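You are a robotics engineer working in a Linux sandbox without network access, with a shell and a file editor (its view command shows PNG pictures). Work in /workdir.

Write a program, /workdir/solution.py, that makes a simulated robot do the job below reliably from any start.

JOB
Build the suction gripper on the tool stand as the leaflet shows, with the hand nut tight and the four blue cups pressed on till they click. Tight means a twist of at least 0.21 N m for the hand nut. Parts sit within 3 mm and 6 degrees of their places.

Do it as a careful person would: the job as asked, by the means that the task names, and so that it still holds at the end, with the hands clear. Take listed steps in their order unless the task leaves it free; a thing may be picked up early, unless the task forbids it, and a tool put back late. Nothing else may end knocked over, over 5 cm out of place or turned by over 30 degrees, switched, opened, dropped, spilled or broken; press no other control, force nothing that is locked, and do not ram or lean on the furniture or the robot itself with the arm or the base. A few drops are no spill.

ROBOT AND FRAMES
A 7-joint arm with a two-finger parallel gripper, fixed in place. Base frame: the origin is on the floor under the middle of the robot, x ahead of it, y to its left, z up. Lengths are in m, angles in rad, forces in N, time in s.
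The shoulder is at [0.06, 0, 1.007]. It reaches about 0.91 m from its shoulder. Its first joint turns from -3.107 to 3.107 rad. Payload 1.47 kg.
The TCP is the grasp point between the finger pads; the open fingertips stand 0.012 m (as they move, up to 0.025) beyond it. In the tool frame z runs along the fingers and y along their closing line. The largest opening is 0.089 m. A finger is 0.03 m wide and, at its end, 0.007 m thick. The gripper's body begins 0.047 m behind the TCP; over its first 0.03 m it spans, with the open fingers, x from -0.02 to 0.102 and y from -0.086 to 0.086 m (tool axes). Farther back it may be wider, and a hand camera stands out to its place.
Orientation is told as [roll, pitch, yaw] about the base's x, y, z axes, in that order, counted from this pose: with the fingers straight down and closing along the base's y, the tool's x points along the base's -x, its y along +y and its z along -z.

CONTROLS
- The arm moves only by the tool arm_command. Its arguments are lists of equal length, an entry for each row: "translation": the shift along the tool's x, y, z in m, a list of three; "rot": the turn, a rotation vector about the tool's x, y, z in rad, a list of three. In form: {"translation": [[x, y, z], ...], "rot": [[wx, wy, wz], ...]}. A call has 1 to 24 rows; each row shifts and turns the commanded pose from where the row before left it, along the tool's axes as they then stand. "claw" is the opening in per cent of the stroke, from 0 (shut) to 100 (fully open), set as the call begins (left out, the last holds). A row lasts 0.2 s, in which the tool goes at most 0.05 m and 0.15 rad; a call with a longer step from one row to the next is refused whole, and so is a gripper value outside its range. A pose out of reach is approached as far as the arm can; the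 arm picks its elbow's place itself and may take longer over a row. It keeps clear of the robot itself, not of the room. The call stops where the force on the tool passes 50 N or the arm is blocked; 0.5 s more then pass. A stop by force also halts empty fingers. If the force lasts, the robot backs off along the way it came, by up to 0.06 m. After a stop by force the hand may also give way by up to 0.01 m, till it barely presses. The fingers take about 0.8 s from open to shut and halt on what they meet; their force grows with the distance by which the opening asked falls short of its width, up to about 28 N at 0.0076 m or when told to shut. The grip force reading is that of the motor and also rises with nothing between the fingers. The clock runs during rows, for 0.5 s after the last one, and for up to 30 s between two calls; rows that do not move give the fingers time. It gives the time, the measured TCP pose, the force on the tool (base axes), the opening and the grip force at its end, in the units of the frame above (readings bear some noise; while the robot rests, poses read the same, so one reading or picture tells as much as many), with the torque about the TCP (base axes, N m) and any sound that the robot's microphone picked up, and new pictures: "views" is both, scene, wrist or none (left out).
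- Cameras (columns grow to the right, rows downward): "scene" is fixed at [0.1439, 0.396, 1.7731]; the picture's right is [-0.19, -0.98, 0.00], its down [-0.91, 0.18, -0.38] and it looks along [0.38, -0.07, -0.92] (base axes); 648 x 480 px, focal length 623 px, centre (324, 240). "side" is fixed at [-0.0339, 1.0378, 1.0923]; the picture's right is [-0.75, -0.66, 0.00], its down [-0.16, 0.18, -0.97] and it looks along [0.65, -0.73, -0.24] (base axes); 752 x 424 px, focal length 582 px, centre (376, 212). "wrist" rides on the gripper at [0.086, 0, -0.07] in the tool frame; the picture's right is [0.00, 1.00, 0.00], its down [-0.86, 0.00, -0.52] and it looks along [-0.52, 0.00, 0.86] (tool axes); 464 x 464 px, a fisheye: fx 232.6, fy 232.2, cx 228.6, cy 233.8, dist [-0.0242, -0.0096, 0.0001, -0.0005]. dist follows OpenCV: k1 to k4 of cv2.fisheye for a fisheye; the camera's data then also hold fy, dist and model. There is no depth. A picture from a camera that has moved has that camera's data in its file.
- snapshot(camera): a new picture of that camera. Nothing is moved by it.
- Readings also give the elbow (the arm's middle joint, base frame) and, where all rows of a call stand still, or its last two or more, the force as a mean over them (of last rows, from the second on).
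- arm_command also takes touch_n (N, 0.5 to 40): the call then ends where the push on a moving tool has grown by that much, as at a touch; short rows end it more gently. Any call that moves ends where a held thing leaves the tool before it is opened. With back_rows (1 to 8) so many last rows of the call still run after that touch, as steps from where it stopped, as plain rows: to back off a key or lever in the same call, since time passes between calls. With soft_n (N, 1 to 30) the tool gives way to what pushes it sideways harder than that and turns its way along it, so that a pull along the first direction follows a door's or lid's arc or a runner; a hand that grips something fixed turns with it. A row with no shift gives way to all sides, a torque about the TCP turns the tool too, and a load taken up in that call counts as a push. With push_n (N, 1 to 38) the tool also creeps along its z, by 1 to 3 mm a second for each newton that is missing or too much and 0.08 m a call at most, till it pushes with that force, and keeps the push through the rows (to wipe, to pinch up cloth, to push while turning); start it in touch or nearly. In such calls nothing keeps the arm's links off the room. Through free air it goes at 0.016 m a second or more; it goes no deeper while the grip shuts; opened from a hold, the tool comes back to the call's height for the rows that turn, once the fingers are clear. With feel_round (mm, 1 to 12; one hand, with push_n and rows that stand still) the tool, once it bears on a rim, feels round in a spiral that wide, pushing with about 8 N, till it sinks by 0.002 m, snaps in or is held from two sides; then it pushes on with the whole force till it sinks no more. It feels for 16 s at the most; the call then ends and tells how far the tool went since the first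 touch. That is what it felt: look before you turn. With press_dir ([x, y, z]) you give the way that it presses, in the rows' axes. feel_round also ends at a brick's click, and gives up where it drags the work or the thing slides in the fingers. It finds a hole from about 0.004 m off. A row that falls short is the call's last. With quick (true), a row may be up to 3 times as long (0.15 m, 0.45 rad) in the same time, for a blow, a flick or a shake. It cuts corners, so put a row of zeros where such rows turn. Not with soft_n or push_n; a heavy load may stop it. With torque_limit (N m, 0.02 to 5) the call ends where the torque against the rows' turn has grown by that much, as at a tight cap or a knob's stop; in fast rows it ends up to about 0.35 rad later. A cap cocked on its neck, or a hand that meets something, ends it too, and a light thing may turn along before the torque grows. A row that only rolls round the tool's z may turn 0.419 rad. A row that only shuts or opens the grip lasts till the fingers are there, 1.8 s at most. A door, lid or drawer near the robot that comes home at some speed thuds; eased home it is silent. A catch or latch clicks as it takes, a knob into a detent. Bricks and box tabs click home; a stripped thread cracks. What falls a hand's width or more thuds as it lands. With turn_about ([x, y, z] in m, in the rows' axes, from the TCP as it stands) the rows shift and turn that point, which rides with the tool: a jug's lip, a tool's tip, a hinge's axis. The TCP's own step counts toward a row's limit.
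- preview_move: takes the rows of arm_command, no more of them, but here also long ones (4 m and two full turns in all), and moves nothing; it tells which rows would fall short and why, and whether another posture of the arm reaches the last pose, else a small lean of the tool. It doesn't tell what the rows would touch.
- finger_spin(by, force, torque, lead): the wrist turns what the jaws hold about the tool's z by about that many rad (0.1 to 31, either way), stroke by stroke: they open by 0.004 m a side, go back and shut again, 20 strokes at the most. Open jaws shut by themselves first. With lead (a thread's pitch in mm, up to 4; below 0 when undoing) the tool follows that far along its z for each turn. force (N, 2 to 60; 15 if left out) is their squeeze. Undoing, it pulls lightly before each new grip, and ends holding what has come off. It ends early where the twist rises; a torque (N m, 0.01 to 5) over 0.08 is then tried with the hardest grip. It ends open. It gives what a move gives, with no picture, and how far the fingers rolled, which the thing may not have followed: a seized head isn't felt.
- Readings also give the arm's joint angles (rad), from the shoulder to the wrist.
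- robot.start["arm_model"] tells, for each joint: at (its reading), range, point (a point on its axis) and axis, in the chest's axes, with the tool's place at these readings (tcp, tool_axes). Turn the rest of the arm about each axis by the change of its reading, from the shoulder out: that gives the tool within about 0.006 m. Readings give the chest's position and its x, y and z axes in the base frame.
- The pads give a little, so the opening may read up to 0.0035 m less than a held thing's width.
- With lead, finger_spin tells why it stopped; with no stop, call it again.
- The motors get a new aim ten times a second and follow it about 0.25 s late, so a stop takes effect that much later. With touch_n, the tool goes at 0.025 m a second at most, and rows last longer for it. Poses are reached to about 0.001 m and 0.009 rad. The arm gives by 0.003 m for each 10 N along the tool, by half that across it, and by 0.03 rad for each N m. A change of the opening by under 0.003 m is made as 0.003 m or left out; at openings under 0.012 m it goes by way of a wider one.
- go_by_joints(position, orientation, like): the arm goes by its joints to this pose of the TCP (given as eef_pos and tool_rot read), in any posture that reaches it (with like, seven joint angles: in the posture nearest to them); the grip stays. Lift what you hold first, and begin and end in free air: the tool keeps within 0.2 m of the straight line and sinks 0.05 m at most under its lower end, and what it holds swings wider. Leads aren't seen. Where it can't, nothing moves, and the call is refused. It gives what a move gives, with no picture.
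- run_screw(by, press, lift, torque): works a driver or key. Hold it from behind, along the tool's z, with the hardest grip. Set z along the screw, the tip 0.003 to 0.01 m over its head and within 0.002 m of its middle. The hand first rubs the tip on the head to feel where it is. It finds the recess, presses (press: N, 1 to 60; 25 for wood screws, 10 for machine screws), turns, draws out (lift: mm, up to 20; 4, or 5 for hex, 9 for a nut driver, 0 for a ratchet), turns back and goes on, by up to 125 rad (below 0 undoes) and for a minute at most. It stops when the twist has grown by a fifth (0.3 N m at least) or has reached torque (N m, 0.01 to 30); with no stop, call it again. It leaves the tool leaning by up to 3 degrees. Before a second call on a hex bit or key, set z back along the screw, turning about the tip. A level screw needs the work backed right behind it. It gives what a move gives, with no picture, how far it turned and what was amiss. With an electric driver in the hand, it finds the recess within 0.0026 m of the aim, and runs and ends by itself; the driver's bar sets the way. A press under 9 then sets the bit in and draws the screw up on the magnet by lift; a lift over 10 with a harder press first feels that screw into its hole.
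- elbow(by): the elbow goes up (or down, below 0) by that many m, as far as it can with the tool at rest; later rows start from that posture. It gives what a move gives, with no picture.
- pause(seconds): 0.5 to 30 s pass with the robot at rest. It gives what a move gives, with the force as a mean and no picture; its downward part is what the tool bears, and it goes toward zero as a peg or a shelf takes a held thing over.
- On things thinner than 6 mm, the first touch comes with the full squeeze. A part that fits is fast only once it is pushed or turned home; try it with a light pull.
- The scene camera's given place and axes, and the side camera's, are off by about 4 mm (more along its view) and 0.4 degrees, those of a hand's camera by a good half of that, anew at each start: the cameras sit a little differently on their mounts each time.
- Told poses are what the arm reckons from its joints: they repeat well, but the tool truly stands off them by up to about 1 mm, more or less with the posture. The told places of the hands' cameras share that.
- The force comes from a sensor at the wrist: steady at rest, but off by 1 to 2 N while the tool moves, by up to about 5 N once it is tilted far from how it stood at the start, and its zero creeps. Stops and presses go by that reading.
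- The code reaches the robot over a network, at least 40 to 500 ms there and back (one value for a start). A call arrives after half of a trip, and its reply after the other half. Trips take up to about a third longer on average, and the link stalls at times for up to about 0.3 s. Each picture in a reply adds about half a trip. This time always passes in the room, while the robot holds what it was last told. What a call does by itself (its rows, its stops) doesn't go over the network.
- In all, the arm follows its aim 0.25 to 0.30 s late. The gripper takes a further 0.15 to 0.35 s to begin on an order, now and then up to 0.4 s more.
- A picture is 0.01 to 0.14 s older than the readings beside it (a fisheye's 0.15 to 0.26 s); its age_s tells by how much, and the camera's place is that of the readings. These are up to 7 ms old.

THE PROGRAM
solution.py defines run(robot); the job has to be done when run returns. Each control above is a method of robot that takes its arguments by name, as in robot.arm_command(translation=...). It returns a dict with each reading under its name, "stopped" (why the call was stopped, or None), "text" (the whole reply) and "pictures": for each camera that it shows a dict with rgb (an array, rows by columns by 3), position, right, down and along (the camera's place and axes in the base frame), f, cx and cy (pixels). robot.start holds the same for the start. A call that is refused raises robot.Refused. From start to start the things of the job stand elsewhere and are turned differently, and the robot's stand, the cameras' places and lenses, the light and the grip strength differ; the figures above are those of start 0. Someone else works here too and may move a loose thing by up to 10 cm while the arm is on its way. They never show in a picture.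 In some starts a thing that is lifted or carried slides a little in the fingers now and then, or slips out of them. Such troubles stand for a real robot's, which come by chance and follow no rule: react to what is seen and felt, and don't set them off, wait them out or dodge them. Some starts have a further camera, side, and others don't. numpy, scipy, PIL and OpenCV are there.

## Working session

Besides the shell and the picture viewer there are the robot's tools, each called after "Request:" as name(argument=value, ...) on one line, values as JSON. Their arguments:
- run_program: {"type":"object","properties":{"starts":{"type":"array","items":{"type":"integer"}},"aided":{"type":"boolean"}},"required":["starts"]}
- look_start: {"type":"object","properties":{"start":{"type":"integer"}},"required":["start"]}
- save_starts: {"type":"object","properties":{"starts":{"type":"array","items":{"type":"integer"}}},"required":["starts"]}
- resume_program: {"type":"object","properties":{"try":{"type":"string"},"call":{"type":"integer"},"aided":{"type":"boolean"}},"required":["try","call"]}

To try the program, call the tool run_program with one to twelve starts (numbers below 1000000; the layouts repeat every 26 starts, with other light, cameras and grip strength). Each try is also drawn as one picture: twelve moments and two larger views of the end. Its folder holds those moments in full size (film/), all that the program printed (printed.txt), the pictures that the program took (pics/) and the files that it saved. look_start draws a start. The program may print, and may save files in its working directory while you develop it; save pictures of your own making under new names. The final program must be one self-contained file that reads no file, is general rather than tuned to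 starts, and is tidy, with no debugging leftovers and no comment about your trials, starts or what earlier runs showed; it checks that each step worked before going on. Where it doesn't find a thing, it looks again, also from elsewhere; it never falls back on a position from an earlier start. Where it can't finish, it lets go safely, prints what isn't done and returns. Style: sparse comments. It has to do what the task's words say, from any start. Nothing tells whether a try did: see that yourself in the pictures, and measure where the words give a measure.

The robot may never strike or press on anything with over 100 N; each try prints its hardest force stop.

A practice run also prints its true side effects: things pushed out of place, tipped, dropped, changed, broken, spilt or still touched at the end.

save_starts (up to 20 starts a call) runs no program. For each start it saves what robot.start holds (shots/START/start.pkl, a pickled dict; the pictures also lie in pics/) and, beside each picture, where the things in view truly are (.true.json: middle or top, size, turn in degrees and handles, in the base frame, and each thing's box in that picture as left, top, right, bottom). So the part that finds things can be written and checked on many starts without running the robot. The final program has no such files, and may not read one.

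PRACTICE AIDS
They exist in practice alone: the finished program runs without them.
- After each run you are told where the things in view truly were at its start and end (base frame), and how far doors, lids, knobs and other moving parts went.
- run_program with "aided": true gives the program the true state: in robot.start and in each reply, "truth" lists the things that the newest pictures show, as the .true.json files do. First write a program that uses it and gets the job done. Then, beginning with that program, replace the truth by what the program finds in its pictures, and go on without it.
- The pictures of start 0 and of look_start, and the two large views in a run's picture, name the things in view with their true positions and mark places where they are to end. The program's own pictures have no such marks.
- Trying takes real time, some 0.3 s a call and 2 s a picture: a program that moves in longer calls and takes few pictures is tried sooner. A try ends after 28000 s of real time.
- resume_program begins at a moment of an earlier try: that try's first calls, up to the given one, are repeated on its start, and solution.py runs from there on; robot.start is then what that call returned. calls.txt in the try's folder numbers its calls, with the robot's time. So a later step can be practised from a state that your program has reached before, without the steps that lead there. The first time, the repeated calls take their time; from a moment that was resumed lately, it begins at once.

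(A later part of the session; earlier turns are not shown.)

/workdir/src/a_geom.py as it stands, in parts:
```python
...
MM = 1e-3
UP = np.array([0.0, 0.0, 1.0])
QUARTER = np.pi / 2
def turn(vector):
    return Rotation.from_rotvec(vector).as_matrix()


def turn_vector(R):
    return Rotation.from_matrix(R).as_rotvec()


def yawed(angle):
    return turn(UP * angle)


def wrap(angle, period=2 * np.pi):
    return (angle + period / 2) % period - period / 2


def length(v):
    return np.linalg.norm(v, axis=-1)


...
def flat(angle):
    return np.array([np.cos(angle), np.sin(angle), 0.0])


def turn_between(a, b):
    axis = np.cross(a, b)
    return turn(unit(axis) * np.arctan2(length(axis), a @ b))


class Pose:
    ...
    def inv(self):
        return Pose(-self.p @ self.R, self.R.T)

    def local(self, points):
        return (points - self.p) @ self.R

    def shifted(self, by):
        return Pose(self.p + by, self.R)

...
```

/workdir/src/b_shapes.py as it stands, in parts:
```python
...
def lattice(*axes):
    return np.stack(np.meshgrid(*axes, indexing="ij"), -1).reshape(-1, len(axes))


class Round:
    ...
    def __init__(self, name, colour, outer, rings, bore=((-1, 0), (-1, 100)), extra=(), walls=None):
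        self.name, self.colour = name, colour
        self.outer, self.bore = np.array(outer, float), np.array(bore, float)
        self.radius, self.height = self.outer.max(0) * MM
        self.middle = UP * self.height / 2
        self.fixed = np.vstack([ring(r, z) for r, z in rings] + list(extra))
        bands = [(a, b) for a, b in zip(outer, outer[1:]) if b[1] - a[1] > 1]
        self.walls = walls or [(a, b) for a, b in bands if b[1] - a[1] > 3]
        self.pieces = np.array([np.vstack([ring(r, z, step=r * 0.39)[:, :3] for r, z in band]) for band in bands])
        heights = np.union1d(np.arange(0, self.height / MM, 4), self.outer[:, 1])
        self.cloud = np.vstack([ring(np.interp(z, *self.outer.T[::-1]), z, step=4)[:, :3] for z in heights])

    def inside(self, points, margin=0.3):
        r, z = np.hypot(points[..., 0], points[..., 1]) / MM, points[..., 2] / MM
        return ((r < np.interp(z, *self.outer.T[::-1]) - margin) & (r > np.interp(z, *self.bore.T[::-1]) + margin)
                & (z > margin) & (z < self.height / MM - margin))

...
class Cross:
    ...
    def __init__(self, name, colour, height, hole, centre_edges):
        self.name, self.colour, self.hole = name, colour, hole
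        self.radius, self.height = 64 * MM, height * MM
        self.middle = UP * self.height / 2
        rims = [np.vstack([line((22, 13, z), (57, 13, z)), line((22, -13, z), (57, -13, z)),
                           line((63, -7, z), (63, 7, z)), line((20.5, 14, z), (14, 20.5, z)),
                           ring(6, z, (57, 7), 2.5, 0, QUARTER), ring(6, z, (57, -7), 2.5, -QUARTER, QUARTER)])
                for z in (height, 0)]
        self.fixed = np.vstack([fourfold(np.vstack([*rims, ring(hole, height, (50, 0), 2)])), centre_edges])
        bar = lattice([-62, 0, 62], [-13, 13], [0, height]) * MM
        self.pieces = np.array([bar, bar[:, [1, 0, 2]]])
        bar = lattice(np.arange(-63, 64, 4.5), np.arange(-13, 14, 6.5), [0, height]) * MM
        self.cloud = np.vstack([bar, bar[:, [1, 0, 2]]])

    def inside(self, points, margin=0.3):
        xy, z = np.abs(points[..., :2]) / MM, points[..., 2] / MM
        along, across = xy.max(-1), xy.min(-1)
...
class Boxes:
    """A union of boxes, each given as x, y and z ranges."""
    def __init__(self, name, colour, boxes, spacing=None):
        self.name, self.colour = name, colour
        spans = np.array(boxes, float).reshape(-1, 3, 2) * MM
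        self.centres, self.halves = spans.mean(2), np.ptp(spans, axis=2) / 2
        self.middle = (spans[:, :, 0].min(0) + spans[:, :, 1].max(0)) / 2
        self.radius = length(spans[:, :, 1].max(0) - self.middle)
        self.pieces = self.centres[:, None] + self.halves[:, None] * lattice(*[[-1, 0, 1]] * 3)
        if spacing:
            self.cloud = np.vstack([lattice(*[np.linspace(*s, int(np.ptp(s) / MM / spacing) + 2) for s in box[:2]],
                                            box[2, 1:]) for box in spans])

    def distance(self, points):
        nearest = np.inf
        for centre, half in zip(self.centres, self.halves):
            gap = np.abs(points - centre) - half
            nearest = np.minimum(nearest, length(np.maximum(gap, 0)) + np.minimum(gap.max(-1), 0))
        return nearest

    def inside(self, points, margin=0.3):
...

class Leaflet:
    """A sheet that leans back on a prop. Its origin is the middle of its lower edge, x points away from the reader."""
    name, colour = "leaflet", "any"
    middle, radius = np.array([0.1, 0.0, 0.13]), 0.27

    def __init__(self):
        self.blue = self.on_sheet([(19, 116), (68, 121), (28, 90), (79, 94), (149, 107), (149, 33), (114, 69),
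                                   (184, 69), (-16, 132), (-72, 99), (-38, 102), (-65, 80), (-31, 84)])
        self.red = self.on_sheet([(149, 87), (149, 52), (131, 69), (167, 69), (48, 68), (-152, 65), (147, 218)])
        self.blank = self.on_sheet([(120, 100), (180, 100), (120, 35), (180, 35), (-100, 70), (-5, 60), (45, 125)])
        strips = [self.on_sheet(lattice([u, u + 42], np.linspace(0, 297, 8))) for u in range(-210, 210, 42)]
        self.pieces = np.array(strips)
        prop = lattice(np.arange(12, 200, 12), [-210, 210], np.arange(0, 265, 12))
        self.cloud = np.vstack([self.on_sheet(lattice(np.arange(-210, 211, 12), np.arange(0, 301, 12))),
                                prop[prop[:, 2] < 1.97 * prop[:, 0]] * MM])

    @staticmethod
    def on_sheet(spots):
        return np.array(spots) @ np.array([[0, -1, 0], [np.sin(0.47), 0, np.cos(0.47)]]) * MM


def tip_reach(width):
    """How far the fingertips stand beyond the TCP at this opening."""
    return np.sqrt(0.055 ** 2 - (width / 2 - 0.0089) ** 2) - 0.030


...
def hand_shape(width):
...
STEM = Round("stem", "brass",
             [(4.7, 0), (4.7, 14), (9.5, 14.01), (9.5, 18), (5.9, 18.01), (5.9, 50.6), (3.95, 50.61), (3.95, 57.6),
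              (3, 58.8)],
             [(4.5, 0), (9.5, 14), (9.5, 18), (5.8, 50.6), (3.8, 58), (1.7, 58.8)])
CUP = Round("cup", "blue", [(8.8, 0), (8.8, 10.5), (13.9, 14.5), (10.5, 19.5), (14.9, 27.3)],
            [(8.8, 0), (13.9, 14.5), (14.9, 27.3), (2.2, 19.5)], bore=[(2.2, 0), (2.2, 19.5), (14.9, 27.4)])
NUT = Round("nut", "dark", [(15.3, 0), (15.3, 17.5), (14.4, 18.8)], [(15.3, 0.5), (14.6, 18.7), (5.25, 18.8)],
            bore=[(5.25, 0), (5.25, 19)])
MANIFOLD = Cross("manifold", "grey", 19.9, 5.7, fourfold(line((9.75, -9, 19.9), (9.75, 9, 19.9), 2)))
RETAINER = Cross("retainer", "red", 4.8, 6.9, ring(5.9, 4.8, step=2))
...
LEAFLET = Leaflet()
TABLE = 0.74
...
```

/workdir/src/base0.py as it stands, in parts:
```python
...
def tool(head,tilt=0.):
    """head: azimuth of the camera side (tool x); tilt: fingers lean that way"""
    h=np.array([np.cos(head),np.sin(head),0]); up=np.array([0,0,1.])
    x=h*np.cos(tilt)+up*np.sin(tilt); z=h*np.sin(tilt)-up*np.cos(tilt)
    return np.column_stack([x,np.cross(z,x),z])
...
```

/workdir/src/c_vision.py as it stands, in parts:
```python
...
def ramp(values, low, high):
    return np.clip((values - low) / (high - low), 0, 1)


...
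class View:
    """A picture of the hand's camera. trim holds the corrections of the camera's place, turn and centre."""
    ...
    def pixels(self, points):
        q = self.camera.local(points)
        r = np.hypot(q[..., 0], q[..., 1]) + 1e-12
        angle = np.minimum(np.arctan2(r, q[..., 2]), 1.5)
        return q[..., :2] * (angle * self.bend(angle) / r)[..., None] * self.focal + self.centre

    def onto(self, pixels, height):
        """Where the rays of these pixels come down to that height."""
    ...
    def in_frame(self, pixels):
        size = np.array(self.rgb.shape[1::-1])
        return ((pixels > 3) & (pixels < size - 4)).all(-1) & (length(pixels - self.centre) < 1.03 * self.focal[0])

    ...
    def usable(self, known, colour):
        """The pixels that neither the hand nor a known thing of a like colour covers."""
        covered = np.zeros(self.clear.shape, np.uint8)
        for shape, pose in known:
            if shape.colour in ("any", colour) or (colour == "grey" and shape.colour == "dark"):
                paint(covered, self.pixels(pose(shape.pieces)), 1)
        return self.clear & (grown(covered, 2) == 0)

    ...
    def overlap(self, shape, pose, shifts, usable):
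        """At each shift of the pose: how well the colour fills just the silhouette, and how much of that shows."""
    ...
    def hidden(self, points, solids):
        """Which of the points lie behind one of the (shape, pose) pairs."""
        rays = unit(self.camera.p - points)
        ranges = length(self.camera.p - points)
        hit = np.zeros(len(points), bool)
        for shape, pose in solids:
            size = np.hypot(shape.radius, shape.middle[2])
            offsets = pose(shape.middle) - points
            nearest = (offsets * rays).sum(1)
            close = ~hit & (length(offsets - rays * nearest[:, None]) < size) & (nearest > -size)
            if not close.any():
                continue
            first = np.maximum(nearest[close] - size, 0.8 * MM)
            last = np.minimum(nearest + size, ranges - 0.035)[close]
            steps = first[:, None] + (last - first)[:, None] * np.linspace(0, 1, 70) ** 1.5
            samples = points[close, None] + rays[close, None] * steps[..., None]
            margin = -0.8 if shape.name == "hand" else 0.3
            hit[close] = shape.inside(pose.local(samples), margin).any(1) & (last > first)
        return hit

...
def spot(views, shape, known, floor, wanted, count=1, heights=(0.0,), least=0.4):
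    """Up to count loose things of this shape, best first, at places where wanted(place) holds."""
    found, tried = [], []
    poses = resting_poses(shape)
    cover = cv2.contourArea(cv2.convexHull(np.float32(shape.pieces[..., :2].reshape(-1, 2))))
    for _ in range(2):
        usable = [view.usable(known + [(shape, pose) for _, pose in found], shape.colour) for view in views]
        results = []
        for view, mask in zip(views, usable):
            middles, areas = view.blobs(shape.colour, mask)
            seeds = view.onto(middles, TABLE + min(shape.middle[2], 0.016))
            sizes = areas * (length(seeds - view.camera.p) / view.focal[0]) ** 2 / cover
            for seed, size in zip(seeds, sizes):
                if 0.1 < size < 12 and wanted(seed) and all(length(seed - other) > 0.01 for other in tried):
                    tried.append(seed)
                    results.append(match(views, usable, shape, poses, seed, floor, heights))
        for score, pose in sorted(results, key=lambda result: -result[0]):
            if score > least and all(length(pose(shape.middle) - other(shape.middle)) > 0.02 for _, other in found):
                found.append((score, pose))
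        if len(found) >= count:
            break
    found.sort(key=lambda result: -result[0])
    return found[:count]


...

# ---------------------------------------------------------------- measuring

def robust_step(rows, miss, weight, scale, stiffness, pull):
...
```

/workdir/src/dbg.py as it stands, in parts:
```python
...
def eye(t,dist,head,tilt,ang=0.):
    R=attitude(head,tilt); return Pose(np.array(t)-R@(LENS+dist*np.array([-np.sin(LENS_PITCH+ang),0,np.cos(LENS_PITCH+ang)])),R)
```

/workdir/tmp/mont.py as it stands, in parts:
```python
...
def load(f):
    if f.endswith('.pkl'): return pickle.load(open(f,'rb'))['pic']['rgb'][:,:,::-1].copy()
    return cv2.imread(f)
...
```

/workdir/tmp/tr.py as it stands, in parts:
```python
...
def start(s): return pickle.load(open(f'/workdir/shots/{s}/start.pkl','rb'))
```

```bash
cd /workdir; cut -c1-110 runs/005_start0/printed.txt | sed -n 4,40p; grep -n "x'" src/e4.py | head
```

```text
[506.34 600.4  739.03] yaw 14.90 ax [0.01 0.  ] 0.8345588235294118
[10]  p [461.8 588.1 810. ] err [ 0.33 -0.36 -0.52] [-0.23  0.85  0.52] F [-0.3, 0.1, 0.2] T [-0.01, -0.02, 0.
[11] x p [461.8 588.1 810.1] err [ 0.03 -0.36 -0.42] [-0.23  0.85  0.52] F [-0.3, 0.1, 0.2] T [-0.01, -0.02, 0
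[12] x p [461.7 588.1 810.1] err [-0.37 -0.36 -0.42] [-0.23  0.85  0.52] F [-0.3, 0.1, 0.1] T [-0.01, -0.03, 0
[13] x p [462.8 587.9 810.2] err [ 0.43 -0.56 -0.32] [-0.23  0.85  0.52] F [-0.5, 0.0, 0.0] T [0.01, -0.06, -0
[14] x p [462.7 588.  810.2] err [ 0.03 -0.46 -0.32] [-0.23  0.85  0.52] F [-0.5, 0.1, 0.0] T [0.0, -0.06, -0.
[15] -x p [462.7 588.  810.2] err [ 0.33 -0.46 -0.32] [-0.23  0.85  0.52] F [-0.5, 0.1, 0.0] T [0.01, -0.05, -
[16] -x p [461.7 588.2 810.3] err [-0.37 -0.26 -0.22] [-0.23  0.85  0.52] F [-0.2, 0.5, -0.1] T [-0.05, -0.02,
[17] -x p [461.7 588.2 810.3] err [-0.07 -0.26 -0.22] [-0.23  0.85  0.52] F [-0.1, 0.4, -0.2] T [-0.05, -0.02,
[18] -x p [461.7 588.2 810.3] err [ 0.23 -0.26 -0.22] [-0.23  0.85  0.52] F [-0.2, 0.5, -0.1] T [-0.05, -0.02,
[19] yaw p [461.7 588.2 810.3] err [ 0.23 -0.26 -0.22] [-0.23  0.85 -2.48] F [-0.2, 0.5, -0.2] T [-0.05, -0.03
[ 0.47 -0.01 -0.39]
[21] yaw p [461.8 588.2 810.4] err [ 0.33 -0.26 -0.12] [1.57 1.35 3.2 ] F [-0.2, 0.5, 0.1] T [-0.06, -0.02, -0
[ 0.67 -0.17  8.48]
[23] yaw p [461.7 588.1 810.3] err [ 0.23 -0.36 -0.22] [-0.24  0.85 -0.48] F [-0.1, 0.5, 0.0] T [-0.06, -0.02,
[ 0.34 -0.48  8.27]
[25] down p [461.6 587.7 770.7] err [ 0.13 -0.76  0.18] [-0.23  0.85 -0.48] F [0.0, 0.4, 0.0] T [-0.04, 0.01, 
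[26] grip p [461.5 587.6 770.8] err [ 0.03 -0.86  0.28] [-0.23  0.85 -1.48] F [-0.4, 0.3, 0.6] T [0.09, 0.13, 
[506.46 599.69 738.47] yaw 14.58 ax [0.31 0.46] 0.8816326530612245
[29] lifted p [461.4 587.4 900.7] err [-0.07 -1.06  0.18] [-3.86 -0.12  1.15] F [0.0, 0.5, -2.6] T [-0.07, 0.1
[506.86 599.22 868.67] yaw 14.51 ax [0.08 0.5 ] 0.7107438016528925
[31] over p [542.1 350.5 855.9] err [-0.05 -0.08 -0.36] [-1.49 -2.36 -2.59] F [-0.1, 0.1, -2.8] T [0.01, 0.12,
[589.35 350.33 824.36] yaw -0.38 ax [-0.58  0.02] 0.8410041841004184 | [589.15 349.6  740.52] yaw -0.37 ax [-0
[33] al p [541.6 349.2 857. ] err [-0.67 -0.63  0.11] [-0.98 -3.35 -3.35] F [0.2, 0.3, -2.9] T [-0.04, 0.15, -
[588.69 349.5  825.24] yaw -0.51 ax [ 0.12 -0.13] 0.8333333333333334 | [588.8  350.26 740.83] yaw -0.44 ax [-0
[35] al p [542.5 349.9 832.7] err [ 0.2  -0.71  0.33] [ 1.39 -0.98 -4.56] F [0.0, 0.2, -2.7] T [0.0, 0.15, -0.
[589.21 350.04 800.67] yaw -0.43 ax [0.29 0.01] 0.8481012658227848 | [588.86 350.32 740.71] yaw -0.38 ax [0.  
[37] al p [541.9 350.1 827.7] err [ 0.11 -0.76  0.53] [-0.41 -0.86  5.06] F [0.1, 0.5, -2.5] T [-0.05, 0.16, -
[588.61 350.8  795.8 ] yaw 0.01 ax [0.28 0.08]
[39] touch p [542.3 350.2 805.7] err [0. 0. 0.] [0. 0. 0.] F [-0.5, -0.4, -2.2] T [-0.01, 0.1, -0.03] w 0.026 
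time: 44.8
eef_pos: [0.5423, 0.3502, 0.8057]
tool_rot: [0.0, 0.349, -3.134]
contact_force: [-0.5, -0.4, -2.2]
torque: [-0.01, 0.1, -0.03]
width: 0.026
grip_force: 27.6
```

```bash
cd /workdir; grep -n "finger_spin\|feel_round" src/e*.py | cut -c1-220; python - <<'EOF'
import pickle,glob
import numpy as np
d=pickle.load(open(sorted(glob.glob('shots/*/start.pkl'))[0],'rb'))
for j in d['arm_model']['joints'] if isinstance(d['arm_model'],dict) and 'joints' in d['arm_model'] else [d['arm_model']]: print(j)
print([k for k in d])
EOF
grep -v "^\(time\|eef\|tool\|contact\|torque\|width\|grip_\|joint\|elbow\|chest\)" runs/008_start0/printed.txt | cut -c1-330 | head -20; cat runs/005_start0/calls.txt | sed -n 36,42p | cut -c1-200
```

```text
src/e5.py:18:    print(a.robot.finger_spin(by=6.0,force=15,torque=0.3,lead=1.5)['text'])
src/e6.py:4:        r=a.robot.finger_spin(by=15.0,force=15,torque=0.3,lead=1.5)
src/e8.py:21:            a.move(rest=3,push_n=20,feel_round=4); show(a,'feel'); print(a.reply['text'][-400:]); print(tr(a),((a.hand*held).p-stem.p)*1e3)
{'at': [1.33937, -0.33598, -0.00576, 2.1937, 0.00052, 1.28526, -1.81095], 'range': [[-3.05433, 3.05433], [-2.02458, 2.05949], [-3.05433, 3.05433], [-0.05236, 3.15905], [-3.05433, 3.05433], [-1.65806, 3.10669], [-3.05433, 3.05433]], 'point': [[0.06, 0.0, 0.0], [0.06, 0.0, 0.0], [0.0378, -0.094, 0.2766], [0.0495, -0.0458, 0.2939], [0.1317, 0.2948, 0.2713], [0.1317, 0.2948, 0.2713], [0.1493, 0.3686, 0.1742]], 'axis': [[0.0, 0.0, 1.0], [-0.9733, 0.2294, 0.0], [-0.0756, -0.3209, 0.9441], [-0.9721, 0.2346, 0.0019], [0.2245, 0.9325, -0.2831], [-0.9721, 0.2347, 0.0024], [-0.0026, -0.0008, -1.0]], 'slides': [False, False, False, False, False, False, False], 'tcp': [0.1489, 0.3685, 0.0244], 'tool_axes': [[-1.0, -0.0031, 0.0026], [-0.0031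, 1.0, -0.0008], [-0.0026, -0.0008, -1.0]]}
['stopped', 'text', 'time', 'eef_pos', 'tool_rot', 'contact_force', 'torque', 'width', 'grip_force', 'joint angles', 'elbow', 'chest position', 'chest axes', 'pictures', 'arm_model']
[1] spin p [589.6 350.2 840.1] err [0. 0. 0.] [0. 0. 0.] F [-0.1, 0.3, -0.5] T [-0.04, -0.02, 0.0] w 0.0471 0.1  {'mean force': [0.7, 0.68, -0.81], 'fingers rolled': 14.992, 'strokes': 6}
mean force: [0.7, 0.68, -0.81]
fingers rolled: 14.992
strokes: 6
['stopped', 'text', 'time', 'eef_pos', 'tool_rot', 'contact_force', 'mean force', 'torque', 'width', 'grip_force', 'joint angles', 'elbow', 'chest position', 'chest axes', 'fingers rolled', 'strokes', 'truth', 'pictures']
[{'name': 'hand nut', 'centre': [0.59, 0.35, 0.819], 'size': [0.032, 0.032, 0.019], 'yaw': 115.0, 'tilt': 0, 'foot_top_z': [0.809, 0.828]}]
[3] spin p [590.9 350.2 834.4] err [0. 0. 0.] [0. 0. 0.] F [-0.1, 0.4, -0.2] T [-0.07, 0.0, 0.01] w 0.0477 0.1  {'mean force': [-0.72, 0.43, -0.74], 'fingers rolled': 14.992, 'strokes': 6}
mean force: [-0.72, 0.43, -0.74]
fingers rolled: 14.992
strokes: 6
['stopped', 'text', 'time', 'eef_pos', 'tool_rot', 'contact_force', 'mean force', 'torque', 'width', 'grip_force', 'joint angles', 'elbow', 'chest position', 'chest axes', 'fingers rolled', 'strokes', 'truth', 'pictures']
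[{'name': 'hand nut', 'centre': [0.59, 0.35, 0.815], 'size': [0.032, 0.032, 0.019], 'yaw': -26.0, 'tilt': 0, 'foot_top_z': [0.806, 0.825]}]
[5] spin p [590.5 350.4 831.4] err [0. 0. 0.] [0. 0. 0.] F [-0.2, 0.2, -0.4] T [-0.04, -0.03, 0.0] w 0.0477 0.1 the twist at the wrist rose to the torque asked for {'mean force': [-0.2, 0.38, -0.42], 'fingers rolled': 7.173, 'strokes': 5}
mean force: [-0.2, 0.38, -0.42]
fingers rolled: 7.173
strokes: 5
stopped: the twist at the wrist rose to the torque asked for
['stopped', 'text', 'time', 'eef_pos', 'tool_rot', 'contact_force', 'mean force', 'torque', 'width', 'grip_force', 'joint angles', 'elbow', 'chest position', 'chest axes', 'fingers rolled', 'strokes', 'truth', 'pictures']
[{'name': 'hand nut', 'centre': [0.59, 0.35, 0.813], 'size': [0.032, 0.032, 0.019], 'yaw': -129.0, 'tilt': 0, 'foot_top_z': [0.804, 0.823]}]
36 41.1 s snapshot
37 42.3 s arm_command
38 42.4 s snapshot
39 44.8 s arm_command
40 45.8 s arm_command
41 46.0 s snapshot
42 47.5 s arm_command
```

```bash
cd /workdir; sed -n 8,22p src/e5.py; cat src/e8.py; grep -v "^\(time\|eef\|tool\|contact\|torque\|width\|grip_\|joint\|elbow\|chest\)" runs/007_start0/printed.txt | cut -c1-250 | tail -12; python - <<'EOF'
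import pickle,glob
import numpy as np
for d in sorted(glob.glob('runs/01[23]_start*'),key=lambda d:d[-3:]):
    ts=pickle.load(open(d+'/things.pkl','rb')); r=[t for t in ts if 'retainer' in t['name']][0]['centre']; s=np.array(r[:2])-[.1,.17]
    print(d[-3:],s.round(2),sorted((int(1e3*np.hypot(*(np.array(t['centre'][:2])-s))),t['name'].split()[-1][:3]) for t in ts if np.hypot(*(np.array(t['centre'][:2])-s))<.125))
EOF
```

```text
    print('tilt',t)
    held=pick(a,RETAINER,ret,0,t,-.0035,0,.026,.04,gx=-.015,off=.05)
    stems=[(STEM,man*Pose(flat(k*QUARTER)*.05+UP*.006)) for k in range(4)]
    held,goal=place(a,RETAINER,held,MANIFOLD,man,Pose([0,0,.024]),-.053,t,[.06,.047,.044],.002,others=stems)
    v=a.look(); m3,ok=fit(v,RETAINER,a.hand*held,[3,3,3,3,3,3],others=stems); print(ps(m3),ok)
    a.grip(.04); a.move(a.aim.shifted(UP*.07),step=.02,rest=1); show(a,'up')
    v=a.look(); ret,ok=fit(v,RETAINER,goal,[3,3,3,3,3,3],others=stems); print(ps(ret),ok)
    held=pick(a,NUT,Pose([.569,.453,.74]),1.5,0,.004,0,.031,.044)
    held,goal=place(a,NUT,held,RETAINER,ret,Pose([0,0,.019]),.78,0,[.03,.01,.005],.005,others=stems)
    a.look()
    print(a.robot.finger_spin(by=6.0,force=15,torque=0.3,lead=1.5)['text'])
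    a.read(a.robot.pause(seconds=.5)); a.aim=a.hand; show(a); a.look()
def tr(a,name='cup'):
    o=a.robot.snapshot(camera='wrist'); return [(t['centre'],t['tilt'],t['foot_top_z']) for t in o['truth'] if name in t['name'] and t['centre'][2]>.78]
def run(robot):
    a=Arm(Tap(robot)); a.trim=np.array([-1.08e-3,-.62e-3,.66e-3,-.89e-3,2.54e-3,1.34e-3,-1.09,-.39])
    a.move(Pose([.5895,.350,.92],attitude(1.2,0)),Pose([.5895,.350,.92],attitude(.5,0)),rest=2); show(a,'up')
    ret=Pose([.589,.350,.7987],yawed(-.053))
    for cup,k,bias,mode in (((.519,.288,.74),2,(0,0,0),'touch'),((.398,.265,.74),3,(0,.0015,0),'touch'),((.554,.188,.745),0,(0,.0025,0),'feel')):
        held=pick(a,CUP,Pose(cup),0.3,0,.008,0,.028,.044); print(tr(a))
        stem=Pose(ret(flat(k*QUARTER)*.05)*[1,1,0]+UP*.78)
        g=Pose(stem.p+UP*.059-attitude(.3,0)@held.p,attitude(.3,0))
        a.move(Pose([*g.p[:2],.92],g.R),g.shifted(UP*.025),rest=1)
        v=a.look(); m3,ok=fit(v,CUP,a.hand*held,[1,.7,1,1,3,1],axes=a.hand.R); held=a.hand.inv()*m3
        s2,ok2=fit(v,STEM,stem,[2,2,.3,.1,.1,.1],others=[(CUP,m3),(RETAINER,ret)]); print(ps(m3),round(ok,2),'|',ps(s2),round(ok2,2),ps(stem)); print(tr(a))
        a.move(Pose(stem.p+UP*.063+bias-a.aim.R@held.p,a.aim.R),step=.01,rest=1); show(a,'al'); print(tr(a), ((a.hand*held).p-stem.p)*1e3)
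        if mode=='touch':
            for push in (4,12,20):
                a.move(a.aim.shifted(-UP*.014),step=.002,touch_n=push); show(a,'touch'); print(a.reply['text'][-200:]); print(tr(a),((a.hand*held).p-stem.p)*1e3)
                if 'click' in a.reply['text']: break
        else:
            a.move(a.aim.shifted(-UP*.014),step=.002,touch_n=3); show(a,'touch')
            a.move(rest=3,push_n=20,feel_round=4); show(a,'feel'); print(a.reply['text'][-400:]); print(tr(a),((a.hand*held).p-stem.p)*1e3)
        a.grip(.044); show(a,'open'); a.move(a.aim.shifted(UP*.05),step=.02); print(tr(a))
[25] over p [589.6 349.2 875. ] err [-0.12 -0.64 -1.17] [-1.42 -1.4  -3.41] F [-0.1, -0.1, -0.5] T [0.01, 0.0, 0.0] w 0.0319 28.0  
[589.49 349.64 846.49] yaw -41.39 ax [-1.85 -2.55] 0.59 | [589.02 351.61 799.02] yaw -2.84 ax [-1.02  1.66] 0.75
[27] al p [589.8 353.2 855.8] err [-0.07 -0.49 -1.82] [ 0.91 -3.85 -3.06] F [0.1, 0.1, -0.6] T [-0.02, 0.03, 0.01] w 0.0319 28.4  
[588.59 352.04 827.57] yaw -41.38 ax [-0.54  0.5 ] 0.63 | [588.96 351.47 798.33] yaw -3.25 ax [-0.99  1.67] 0.7
[29] al p [590.8 353.2 851.7] err [ 0.6  -0.21 -0.67] [ 3.51 -2.1   0.08] F [0.1, 0.1, -0.6] T [-0.01, 0.02, 0.0] w 0.0319 28.8  
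off [0.64 0.33 6.15]
[30] touch p [591.2 353.3 845.5] err [0. 0. 0.] [0. 0. 0.] F [0.0, 0.1, 0.6] T [-0.02, -0.01, 0.0] w 0.0319 27.8 stopped in row 3: the force on the tool changed by as much as was asked; the commanded pose now lies on the row's line, as far along as t
off [ 1.16  0.48 -0.05]
mean force: [0.22, 0.07, -0.15]
fingers rolled: 6.004
strokes: 3
[33]  p [590.5 351.2 844.5] err [0. 0. 0.] [0. 0. 0.] F [0.3, 0.3, -0.1] T [-0.03, 0.05, 0.0] w 0.048 0.0  {'mean force': [0.21, 0.21, -0.08]}
104 [0.59 0.35] [(80, 'ste'), (93, 'cup'), (105, 'nut')]
105 [0.59 0.1 ] [(62, 'cup'), (89, 'cup'), (120, 'cup')]
106 [0.64 0.3 ] [(75, 'ste'), (98, 'ste'), (102, 'nut'), (105, 'cup'), (124, 'ste')]
107 [0.59 0.1 ] [(70, 'ste'), (98, 'ste')]
108 [0.59 0.3 ] [(65, 'ste'), (88, 'cup')]
109 [0.59 0.35] [(77, 'ste'), (111, 'cup'), (112, 'nut')]
110 [0.59 0.3 ] [(72, 'nut'), (78, 'cup'), (91, 'ste')]
111 [0.59 0.35] [(63, 'nut'), (69, 'ste'), (85, 'ste')]
112 [0.59 0.2 ] [(82, 'cup'), (97, 'ste'), (110, 'ste')]
113 [0.59 0.35] [(102, 'ste'), (108, 'cup'), (117, 'ste'), (119, 'cup')]
114 [0.59 0.3 ] [(100, 'cup'), (110, 'cup'), (114, 'man')]
115 [0.59 0.3 ] [(110, 'ste')]
116 [0.59 0.3 ] [(56, 'ste'), (69, 'cup'), (117, 'ste')]
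117 [0.59 0.  ] [(95, 'cup')]
118 [0.64 0.25] [(60, 'cup'), (106, 'ste')]
119 [0.59 0.3 ] [(68, 'ste'), (97, 'ste')]
120 [0.59 0.2 ] [(81, 'ste'), (110, 'ste')]
121 [0.59 0.2 ] [(94, 'ste'), (105, 'cup')]
122 [0.59 0.3 ] [(91, 'ste'), (114, 'cup')]
123 [0.59 0.2 ] [(62, 'ste'), (102, 'cup')]
124 [0.59 0.35] [(107, 'ste'), (124, 'ste')]
125 [0.59 0.1 ] [(85, 'cup'), (89, 'cup'), (115, 'nut'), (124, 'ste')]
126 [0.59 0.1 ] [(98, 'cup'), (101, 'ste'), (112, 'cup')]
127 [0.59 0.4 ] [(61, 'cup'), (120, 'ste')]
```

```bash
cd /workdir; python - <<'EOF'
import re
s=open('src/b_shapes.py').read()
s=s.replace('''    def inside(self, points, margin=0.3):
        r, z = np.hypot(points[..., 0], points[..., 1]) / MM, points[..., 2] / MM
        return ((r <''','''    def distance(self, points):
        r, z = np.hypot(points[:, 0], points[:, 1]), points[:, 2]
        return np.maximum(r - np.interp(z / MM, *self.outer.T[::-1]) * MM, np.maximum(-z, z - self.height))

    def inside(self, points, margin=0.3):
        r, z = np.hypot(points[..., 0], points[..., 1]) / MM, points[..., 2] / MM
        return ((r <''')
s=s.replace('''        self.cloud = np.vstack([bar, bar[:, [1, 0, 2]]])

''','''        self.cloud = np.vstack([bar, bar[:, [1, 0, 2]]])
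        self.distance = Boxes(name, colour, [(-63, 63, -13, 13, 0, height), (-13, 13, -63, 63, 0, height)]).distance

''')
s=s.replace('''        nearest = np.inf
        for centre, half in zip(self.centres, self.halves):
            gap = np.abs(points - centre) - half
            nearest = np.minimum(nearest, length(np.maximum(gap, 0)) + np.minimum(gap.max(-1), 0))
        return nearest
''','''        gaps = np.abs(points[..., None, :] - self.centres) - self.halves
        return (length(np.maximum(gaps, 0)) + np.minimum(gaps.max(-1), 0)).min(-1)
''')
s=s.replace('''class Leaflet:''','''class Group:
    """Things that move as one. Its own frame is the base frame."""
    name = "group"

    def __init__(self, things):
        self.things = things
        cloud = np.vstack([thing.cloud for thing in things])
        self.middle = (cloud.min(0) + cloud.max(0)) / 2
        self.size = length(cloud - self.middle).max()

    def inside(self, points, margin=0.3):
        return np.any([shape.inside(pose.local(points), margin) for shape, pose in self.things], axis=0)

    def edges(self, eye):
        parts = [(shape.edges(pose.local(eye)), pose) for shape, pose in self.things]
        return np.vstack([np.hstack([pose(edges[:, :3]), edges[:, 3:] @ pose.R.T]) for edges, pose in parts])


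class Thing:
    """A shape at a pose."""

    def __init__(self, shape, pose):
        self.shape, self.pose = shape, pose

    def __iter__(self):
        return iter((self.shape, self.pose))

    @property
    def middle(self):
        return self.pose(self.shape.middle)

    @property
    def cloud(self):
        return self.pose(self.shape.cloud)


class Leaflet:''')
s=s.replace('''        self.middle = UP * self.height / 2
        self.fixed = np.vstack([ring''','''        self.middle, self.size = UP * self.height / 2, np.hypot(self.radius, self.height / 2)
        self.fixed = np.vstack([ring''')
s=s.replace('''        self.middle = UP * self.height / 2
        rims''','''        self.middle, self.size = UP * self.height / 2, np.hypot(self.radius, self.height / 2)
        rims''')
s=s.replace("self.radius = length(spans[:, :, 1].max(0) - self.middle)","self.radius = self.size = length(spans[:, :, 1].max(0) - self.middle)")
s=s.replace('''    middle, radius = np.array([0.1, 0.0, 0.13]), 0.27
''','')
open('src/b_shapes.py','w').write(s)
s=open('src/c_vision.py').read()
s=s.replace('''            size = np.hypot(shape.radius, shape.middle[2])
''','''            size = shape.size
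''')
s=s.replace("seeds = view.onto(middles, TABLE + min(shape.middle[2], 0.016))","seeds = view.onto(middles, TABLE + np.mean(heights) + min(shape.middle[2], 0.016))")
s=s.replace('''# ---------------------------------------------------------------- measuring
''','''def has_left(views, thing, others):
    """Whether the pictures show that the thing is no longer where it was."""
    solids = [other for other in others if other.shape is not LEAFLET]
    shifts = lattice([-0.002, 0, 0.002], [-0.002, 0, 0.002], [0])
    scores, weights = np.zeros((2, len(shifts)))
    for view in views:
        if view.in_frame(view.pixels(thing.middle)) and view.hidden(thing.cloud[::5] + UP * MM, solids).mean() < 0.3:
            score, weight = view.overlap(*thing, shifts, view.usable(others, thing.shape.colour))
            scores, weights = scores + score * weight, weights + weight
    return weights.max() > 0.25 and (scores / (weights + 0.03)).max() < 0.27


# ---------------------------------------------------------------- measuring
''')
open('src/c_vision.py','w').write(s)
EOF
cat > src/d_arm.py <<'EOF'

# ---------------------------------------------------------------- the arm

SHOULDER = np.array([0.06, 0.0, 1.007])
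FINGERS_DOWN = np.diag([-1.0, 1.0, -1.0])
STROKE = 0.0887
LENS, LENS_PITCH = np.array([0.0855, 0.0, -0.0705]), 0.542


class Hitch(Exception):
    """A step went wrong in a way that a new attempt may mend."""


def bearing(p):
    return np.arctan2(p[1] - SHOULDER[1], p[0] - SHOULDER[0])


def reach(p):
    return length((p - SHOULDER)[:2])


def attitude(heading, tilt):
    """Tool axes with the camera on the side of heading and the fingers leaning that way by tilt."""
    x = flat(heading) * np.cos(tilt) + UP * np.sin(tilt)
    z = flat(heading) * np.sin(tilt) - UP * np.cos(tilt)
    return np.column_stack([x, np.cross(z, x), z])


def heading_of(hand):
    return np.arctan2(hand.R[1, 1], hand.R[0, 1]) + QUARTER


def swivel(hand):
    """How far the hand is turned from heading away from the robot."""
    return wrap(heading_of(hand) - bearing(hand.p))


def slack(hand):
    """How far the arm is from being stretched, or folded up, at this pose."""
    to_wrist = hand.p - 0.247 * hand.axis - SHOULDER
    along = to_wrist @ hand.axis
    return min(0.6487 - np.hypot(along, length(to_wrist - along * hand.axis) - 0.076), length(to_wrist[:2]) - 0.17)


def between(a, b, share):
    """The pose that share of the way from a to b, turning the way that keeps the wrist within its range."""
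    p = a.p + (b.p - a.p) * share
    first, last = [yawed(-heading_of(hand)) @ hand.R for hand in (a, b)]
    heading = bearing(p) + swivel(a) + (swivel(b) - swivel(a)) * share
    return Pose(p, yawed(heading) @ turn(turn_vector(last @ first.T) * share) @ first)


def eyeing(target, distance, heading, tilt):
    """The hand's pose that puts the target on the camera's axis."""
    R = attitude(heading, tilt)
    return Pose(target - R @ (LENS + distance * np.array([-np.sin(LENS_PITCH), 0, np.cos(LENS_PITCH)])), R)


class Arm:
    def __init__(self, robot):
        self.robot = robot
        self.trim, self.tone = np.zeros(8), None
        self.gripping = False
        self.read(robot.start)

    def read(self, reply):
        self.reply = reply
        self.hand = Pose(reply["eef_pos"], Rotation.from_euler("xyz", reply["tool_rot"]).as_matrix() @ FINGERS_DOWN)
        self.force, self.twist = np.array(reply["contact_force"]), reply["torque"][2]
        self.width = reply["width"]
        return reply

    def rows(self, goals, step, swing):
        shifts, turns, at = [], [], self.hand
        for goal in goals:
            spin = turn_vector(at.R.T @ goal.R)
            count = max(1, int(np.ceil(max(length(goal.p - at.p) / step, length(spin) / swing))))
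            for i in range(count):
                shifts.append(((goal.p - at.p) / count @ at.R @ turn(spin * i / count)).tolist())
                turns.append((spin / count).tolist())
            at = goal
        return shifts, turns

    def move(self, *goals, step=0.035, swing=0.13, rest=0, opening=None, **options):
        """Goes through the poses. Returns False if the robot ended the move early."""
        shifts, turns = self.rows(goals, step, swing)
        shifts, turns = shifts + [[0, 0, 0]] * rest, turns + [[0, 0, 0]] * rest
        if opening is not None:
            options["claw"] = float(np.clip(100 * opening / STROKE, 0, 100))
            self.gripping = False
        for i in range(0, len(shifts), 24):
            stopped = self.read(self.robot.arm_command(translation=shifts[i:i + 24], rot=turns[i:i + 24],
                                                       **options))["stopped"]
            if stopped and self.gripping:
                self.read(self.robot.pause(seconds=0.6))
            if self.gripping and self.width < 0.005:
                raise Hitch("the part left the fingers")
            if stopped:
                return False
        return True

    def go(self, *goals, **options):
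        if not self.move(*goals, **options):
            raise Hitch("the arm was stopped on its way")

    def shift(self, by, **options):
        self.go(self.hand.shifted(by), **options)

    def settle(self, goal, point=np.zeros(3)):
        """Takes out what is left of the way to the goal, best at that point of the tool. The arm goes in whole mm."""
        for _ in range(4):
            spin = turn_vector(goal.R @ self.hand.R.T)
            spin *= np.abs(spin).max() > 0.007
            turned = Pose(self.hand.p, turn(spin) @ self.hand.R)
            miss = goal(point) - turned(point)
            if np.abs(miss).max() < 0.6 * MM and not spin.any():
                return
            self.go(turned.shifted(np.round(miss, 3)), step=0.01, swing=0.05, rest=1)
        if length(goal(point) - self.hand(point)) > 0.003:
            raise Hitch("the arm doesn't get there")

    def lower(self, depth, step, touch):
        """Goes straight down till it has gone that far or meets that force. Returns whether it met anything."""
        free, bottom = self.force[2], self.hand.p[2] - depth
        for _ in range(int(np.ceil(depth / (22 * step)))):
            down = self.hand.shifted(-UP * min(22 * step, self.hand.p[2] - bottom))
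            if not self.move(down, step=step, touch_n=touch) or self.force[2] - free > touch:
                return True
        return False

    def open(self, opening):
        self.move(rest=1, opening=opening)

    def grip(self):
        self.move(rest=1, opening=0)
        self.gripping = self.width > 0.005

    def by_joints(self, goal):
        angles = Rotation.from_matrix(goal.R @ FINGERS_DOWN).as_euler("xyz")
        like = [float(bearing(goal.p)), 0.2, 0.0, 1.8, 0.0, 0.8, 0.0]
        self.read(self.robot.go_by_joints(position=goal.p.tolist(), orientation=angles.tolist(), like=like))

    def look(self):
        view = View(self.robot.snapshot(camera="wrist")["pictures"]["wrist"], self.hand, self.width, self.trim,
                    self.tone)
        self.tone = view.tone if self.tone is None else self.tone
        return view

EOF
cat > src/e_plan.py <<'EOF'

# ---------------------------------------------------------------- planning

ROOM = 0.02
SWIVELS = np.linspace(-1.8, 1.8, 19)
TILTS = np.array([0, 0.1, 0.2, 0.3, 0.45, 0.6])
STEEP_TILTS = np.array([0.9, 1.0, 1.08, 1.15])

# For each part: its width in the jaws, the height at which they pinch it, and the lowest that their tips may go.
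GRIPS = {MANIFOLD: (0.026, 0.003, 0.003), RETAINER: (0.026, -0.0035, -0.0035), STEM: (0.012, 0.037, 0.022),
         NUT: (0.031, 0.014, 0.004), CUP: (0.030, 0.018, 0.004)}


def opening_for(shape):
    return GRIPS[shape][0] + 0.012


def lowest(shape, pose):
    return pose(shape.pieces)[..., 2].min()


def pitch_in_hand(held):
    """The tilt of the hand at which the held part stands upright."""
    return np.arctan2(held.axis[0], -held.axis[2])


class Obstacles:
    def __init__(self, things):
        self.things = things
        clouds = [thing.cloud for thing in things]
        self.points = np.vstack(clouds + [np.empty((0, 3))])
        self.owners = np.repeat(np.arange(len(things)), [len(cloud) for cloud in clouds])

    def gaps(self, shape, pose, rises=(0.0,)):
        """The gap, up to ROOM, from each thing to the shape at this pose or raised above it."""
        gaps = np.full(len(self.things), ROOM)
        low, high = shape.pieces.min((0, 1)) - ROOM, shape.pieces.max((0, 1)) + ROOM
        for rise in rises:
            points = pose.shifted(UP * rise).local(self.points)
            near = ((points > low) & (points < high)).all(1)
            np.minimum.at(gaps, self.owners[near], shape.distance(points[near]))
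        return gaps

    def cost(self, hand, opening):
        """How awkward it is for the hand to come straight down to this pose; infinite where it can't."""
        body = hand_shape(opening)
        spare = min(slack(hand), slack(hand.shifted(UP * 0.06)))
        if spare < 0.008 or abs(swivel(hand)) > 1.9 or hand(body.pieces[:4])[..., 2].min() < TABLE + 0.007:
            return np.inf
        gaps = self.gaps(body, hand, (0, 0.02, 0.045))
        if (gaps < 0.0015).any():
            return np.inf
        tilt = np.arccos(np.clip(-hand.axis[2], -1, 1))
        return (6 * (ramp(gaps, 0.013, 0) ** 2).sum() + 2 * ramp(spare, 0.03, 0.008) ** 2
                + (0.1 + 1.5 * tilt ** 2) * swivel(hand) ** 2)

    def route(self, start, goal, width, load=None):
        """Poses that lead the hand, and what it holds, from start to goal as low as is safe."""
        riders = [(hand_shape(round(width, 3)), Pose())] + ([load] if load else [])

        def height(hand):
            return min(lowest(shape, hand * pose) for shape, pose in riders) - TABLE

        def room(hand):
            return min(height(hand), *(self.gaps(shape, hand * pose).min(initial=ROOM) for shape, pose in riders))

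        ends = [(hand, room(hand), slack(hand)) for hand in (start, goal)]
        best = (np.inf, None)
        for pull, level in lattice([0, 0.04, 0.1, 0.18], [0.085, 0.115, 0.145, 0.2]):
            aloft = [hand.shifted(UP * max(level - height(hand), 0)
                                  - flat(bearing(hand.p)) * min(pull, max(reach(hand.p) - 0.45, 0)))
                     for hand in (start, goal)]
            path = []
            for a, b in zip([start, *aloft], [*aloft, goal]):
                spin = abs(swivel(b) - swivel(a)) + length(turn_vector(b.R @ a.R.T))
                count = int(np.ceil(max(length(b.p - a.p) / 0.03, spin / 0.2) - 1e-6))
                path += [between(a, b, (i + 1) / count) for i in range(count)] + [b] * (count > 0)
            short = 0.0
            for hand in path[:-2]:
                needed = min(ROOM, *(gap + 0.3 * length(hand.p - end.p) for end, gap, _ in ends)) - 0.002
                short = max(short, needed - room(hand), min(0.006, *(spare for _, _, spare in ends)) - slack(hand))
            best = min(best, (short, path), key=lambda option: option[0])
            if short <= 0:
                break
        if best[0] > 0.012:
            raise Hitch("there is no free way")
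        return best[1]


def grasps(part, floor, tilts):
    """The hand's poses that could take the part, which lies on a floor at that height."""
    shape, pose = part
    width, pinch, dip = GRIPS[shape]
    tip = tip_reach(width)
    pad, axis = np.array([0, 0, tip - 0.01]), pose.axis * np.sign(pose.axis[2])
    if isinstance(shape, Cross):
        pad = np.array([-0.015, 0, tip])
        ways = [(pose.R, k * QUARTER, pose(UP * pinch - flat(k * QUARTER) * 0.052)) for k in range(4)]
    elif axis[2] > 0.7:
        ways = [(turn_between(UP, axis), heading, pose(UP * pinch)) for heading in bearing(pose.p) + SWIVELS]
    else:
        along = np.arctan2(pose.axis[1], pose.axis[0])
        ways = [(np.eye(3), heading, pose(UP * pinch)) for heading in (along, along + np.pi)]
    bottom = max(floor + 0.0015, pose.p[2] + dip if pose.lean < 0.5 else 0)
    for frame, heading, point in ways:
        for tilt in tilts:
            R = frame @ attitude(heading, tilt)
            hand = Pose(point - R @ pad, R)
            yield hand.shifted(UP * max(bottom - fingertips(hand, width), 0))


def fingertips(hand, width):
    """The height of the fingertips' lowest corner."""
    return hand(lattice([-0.015, 0.015], [-width / 2 - 0.01, width / 2 + 0.01], [tip_reach(width)]))[:, 2].min()


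def placing(shape, held, place, heading, lean=0.0):
    """The hand's pose that sets the held part on the place, upright or leaning back by that angle."""
    R = attitude(heading, wrap(pitch_in_hand(held) + lean))
    part = Pose(R=R) * held
    foot = [*part(shape.middle)[:2], lowest(shape, part)] if lean else part.p
    return Pose(place - foot, R)


class Plan:
    """How a part is taken and where it is put."""

    def __init__(self, cost, part, grasp, place, heading, lean):
        self.cost, self.part, self.grasp = cost, part, grasp
        self.place, self.heading, self.lean = place, heading, lean


def plan_move(part, floor, obstacles, places, headings, tilts, lean=0.0, later=None):
    """The best plan to put the part on one of the places, or None. later are the obstacles there, if others."""
    shape, opening = part.shape, opening_for(part.shape)
    liked = 0.3 if isinstance(shape, Cross) else 0.0
    options = sorted(((obstacles.cost(hand, opening), hand) for hand in grasps(part, floor, tilts)),
                     key=lambda option: option[0])
    best, tried = None, set()
    for cost, hand in options:
        held = hand.inv() * part.pose
        pitch = pitch_in_hand(held)
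        if cost == np.inf or round(pitch, 2) in tried or not -0.62 < wrap(pitch + lean) < 1.2:
            continue
        tried.add(round(pitch, 2))
        cost += 3 * (np.arccos(np.clip(-hand.axis[2], -1, 1)) - liked) ** 2 + 3 * (wrap(pitch + lean) - liked) ** 2
        for place in places:
            for heading in headings(place, held):
                if best and cost >= best.cost:
                    break
                goal = placing(shape, held, place, heading, lean)
                drop = max(TABLE + 0.0015 - fingertips(goal, GRIPS[shape][0]), 0)
                total = cost + 100 * drop + (later or obstacles).cost(goal.shifted(UP * drop), opening)
                if drop < 0.007 and total < (best.cost if best else np.inf):
                    best = Plan(total, part, hand, place, heading, lean)
    return best

EOF
```

```text
(no output)
```

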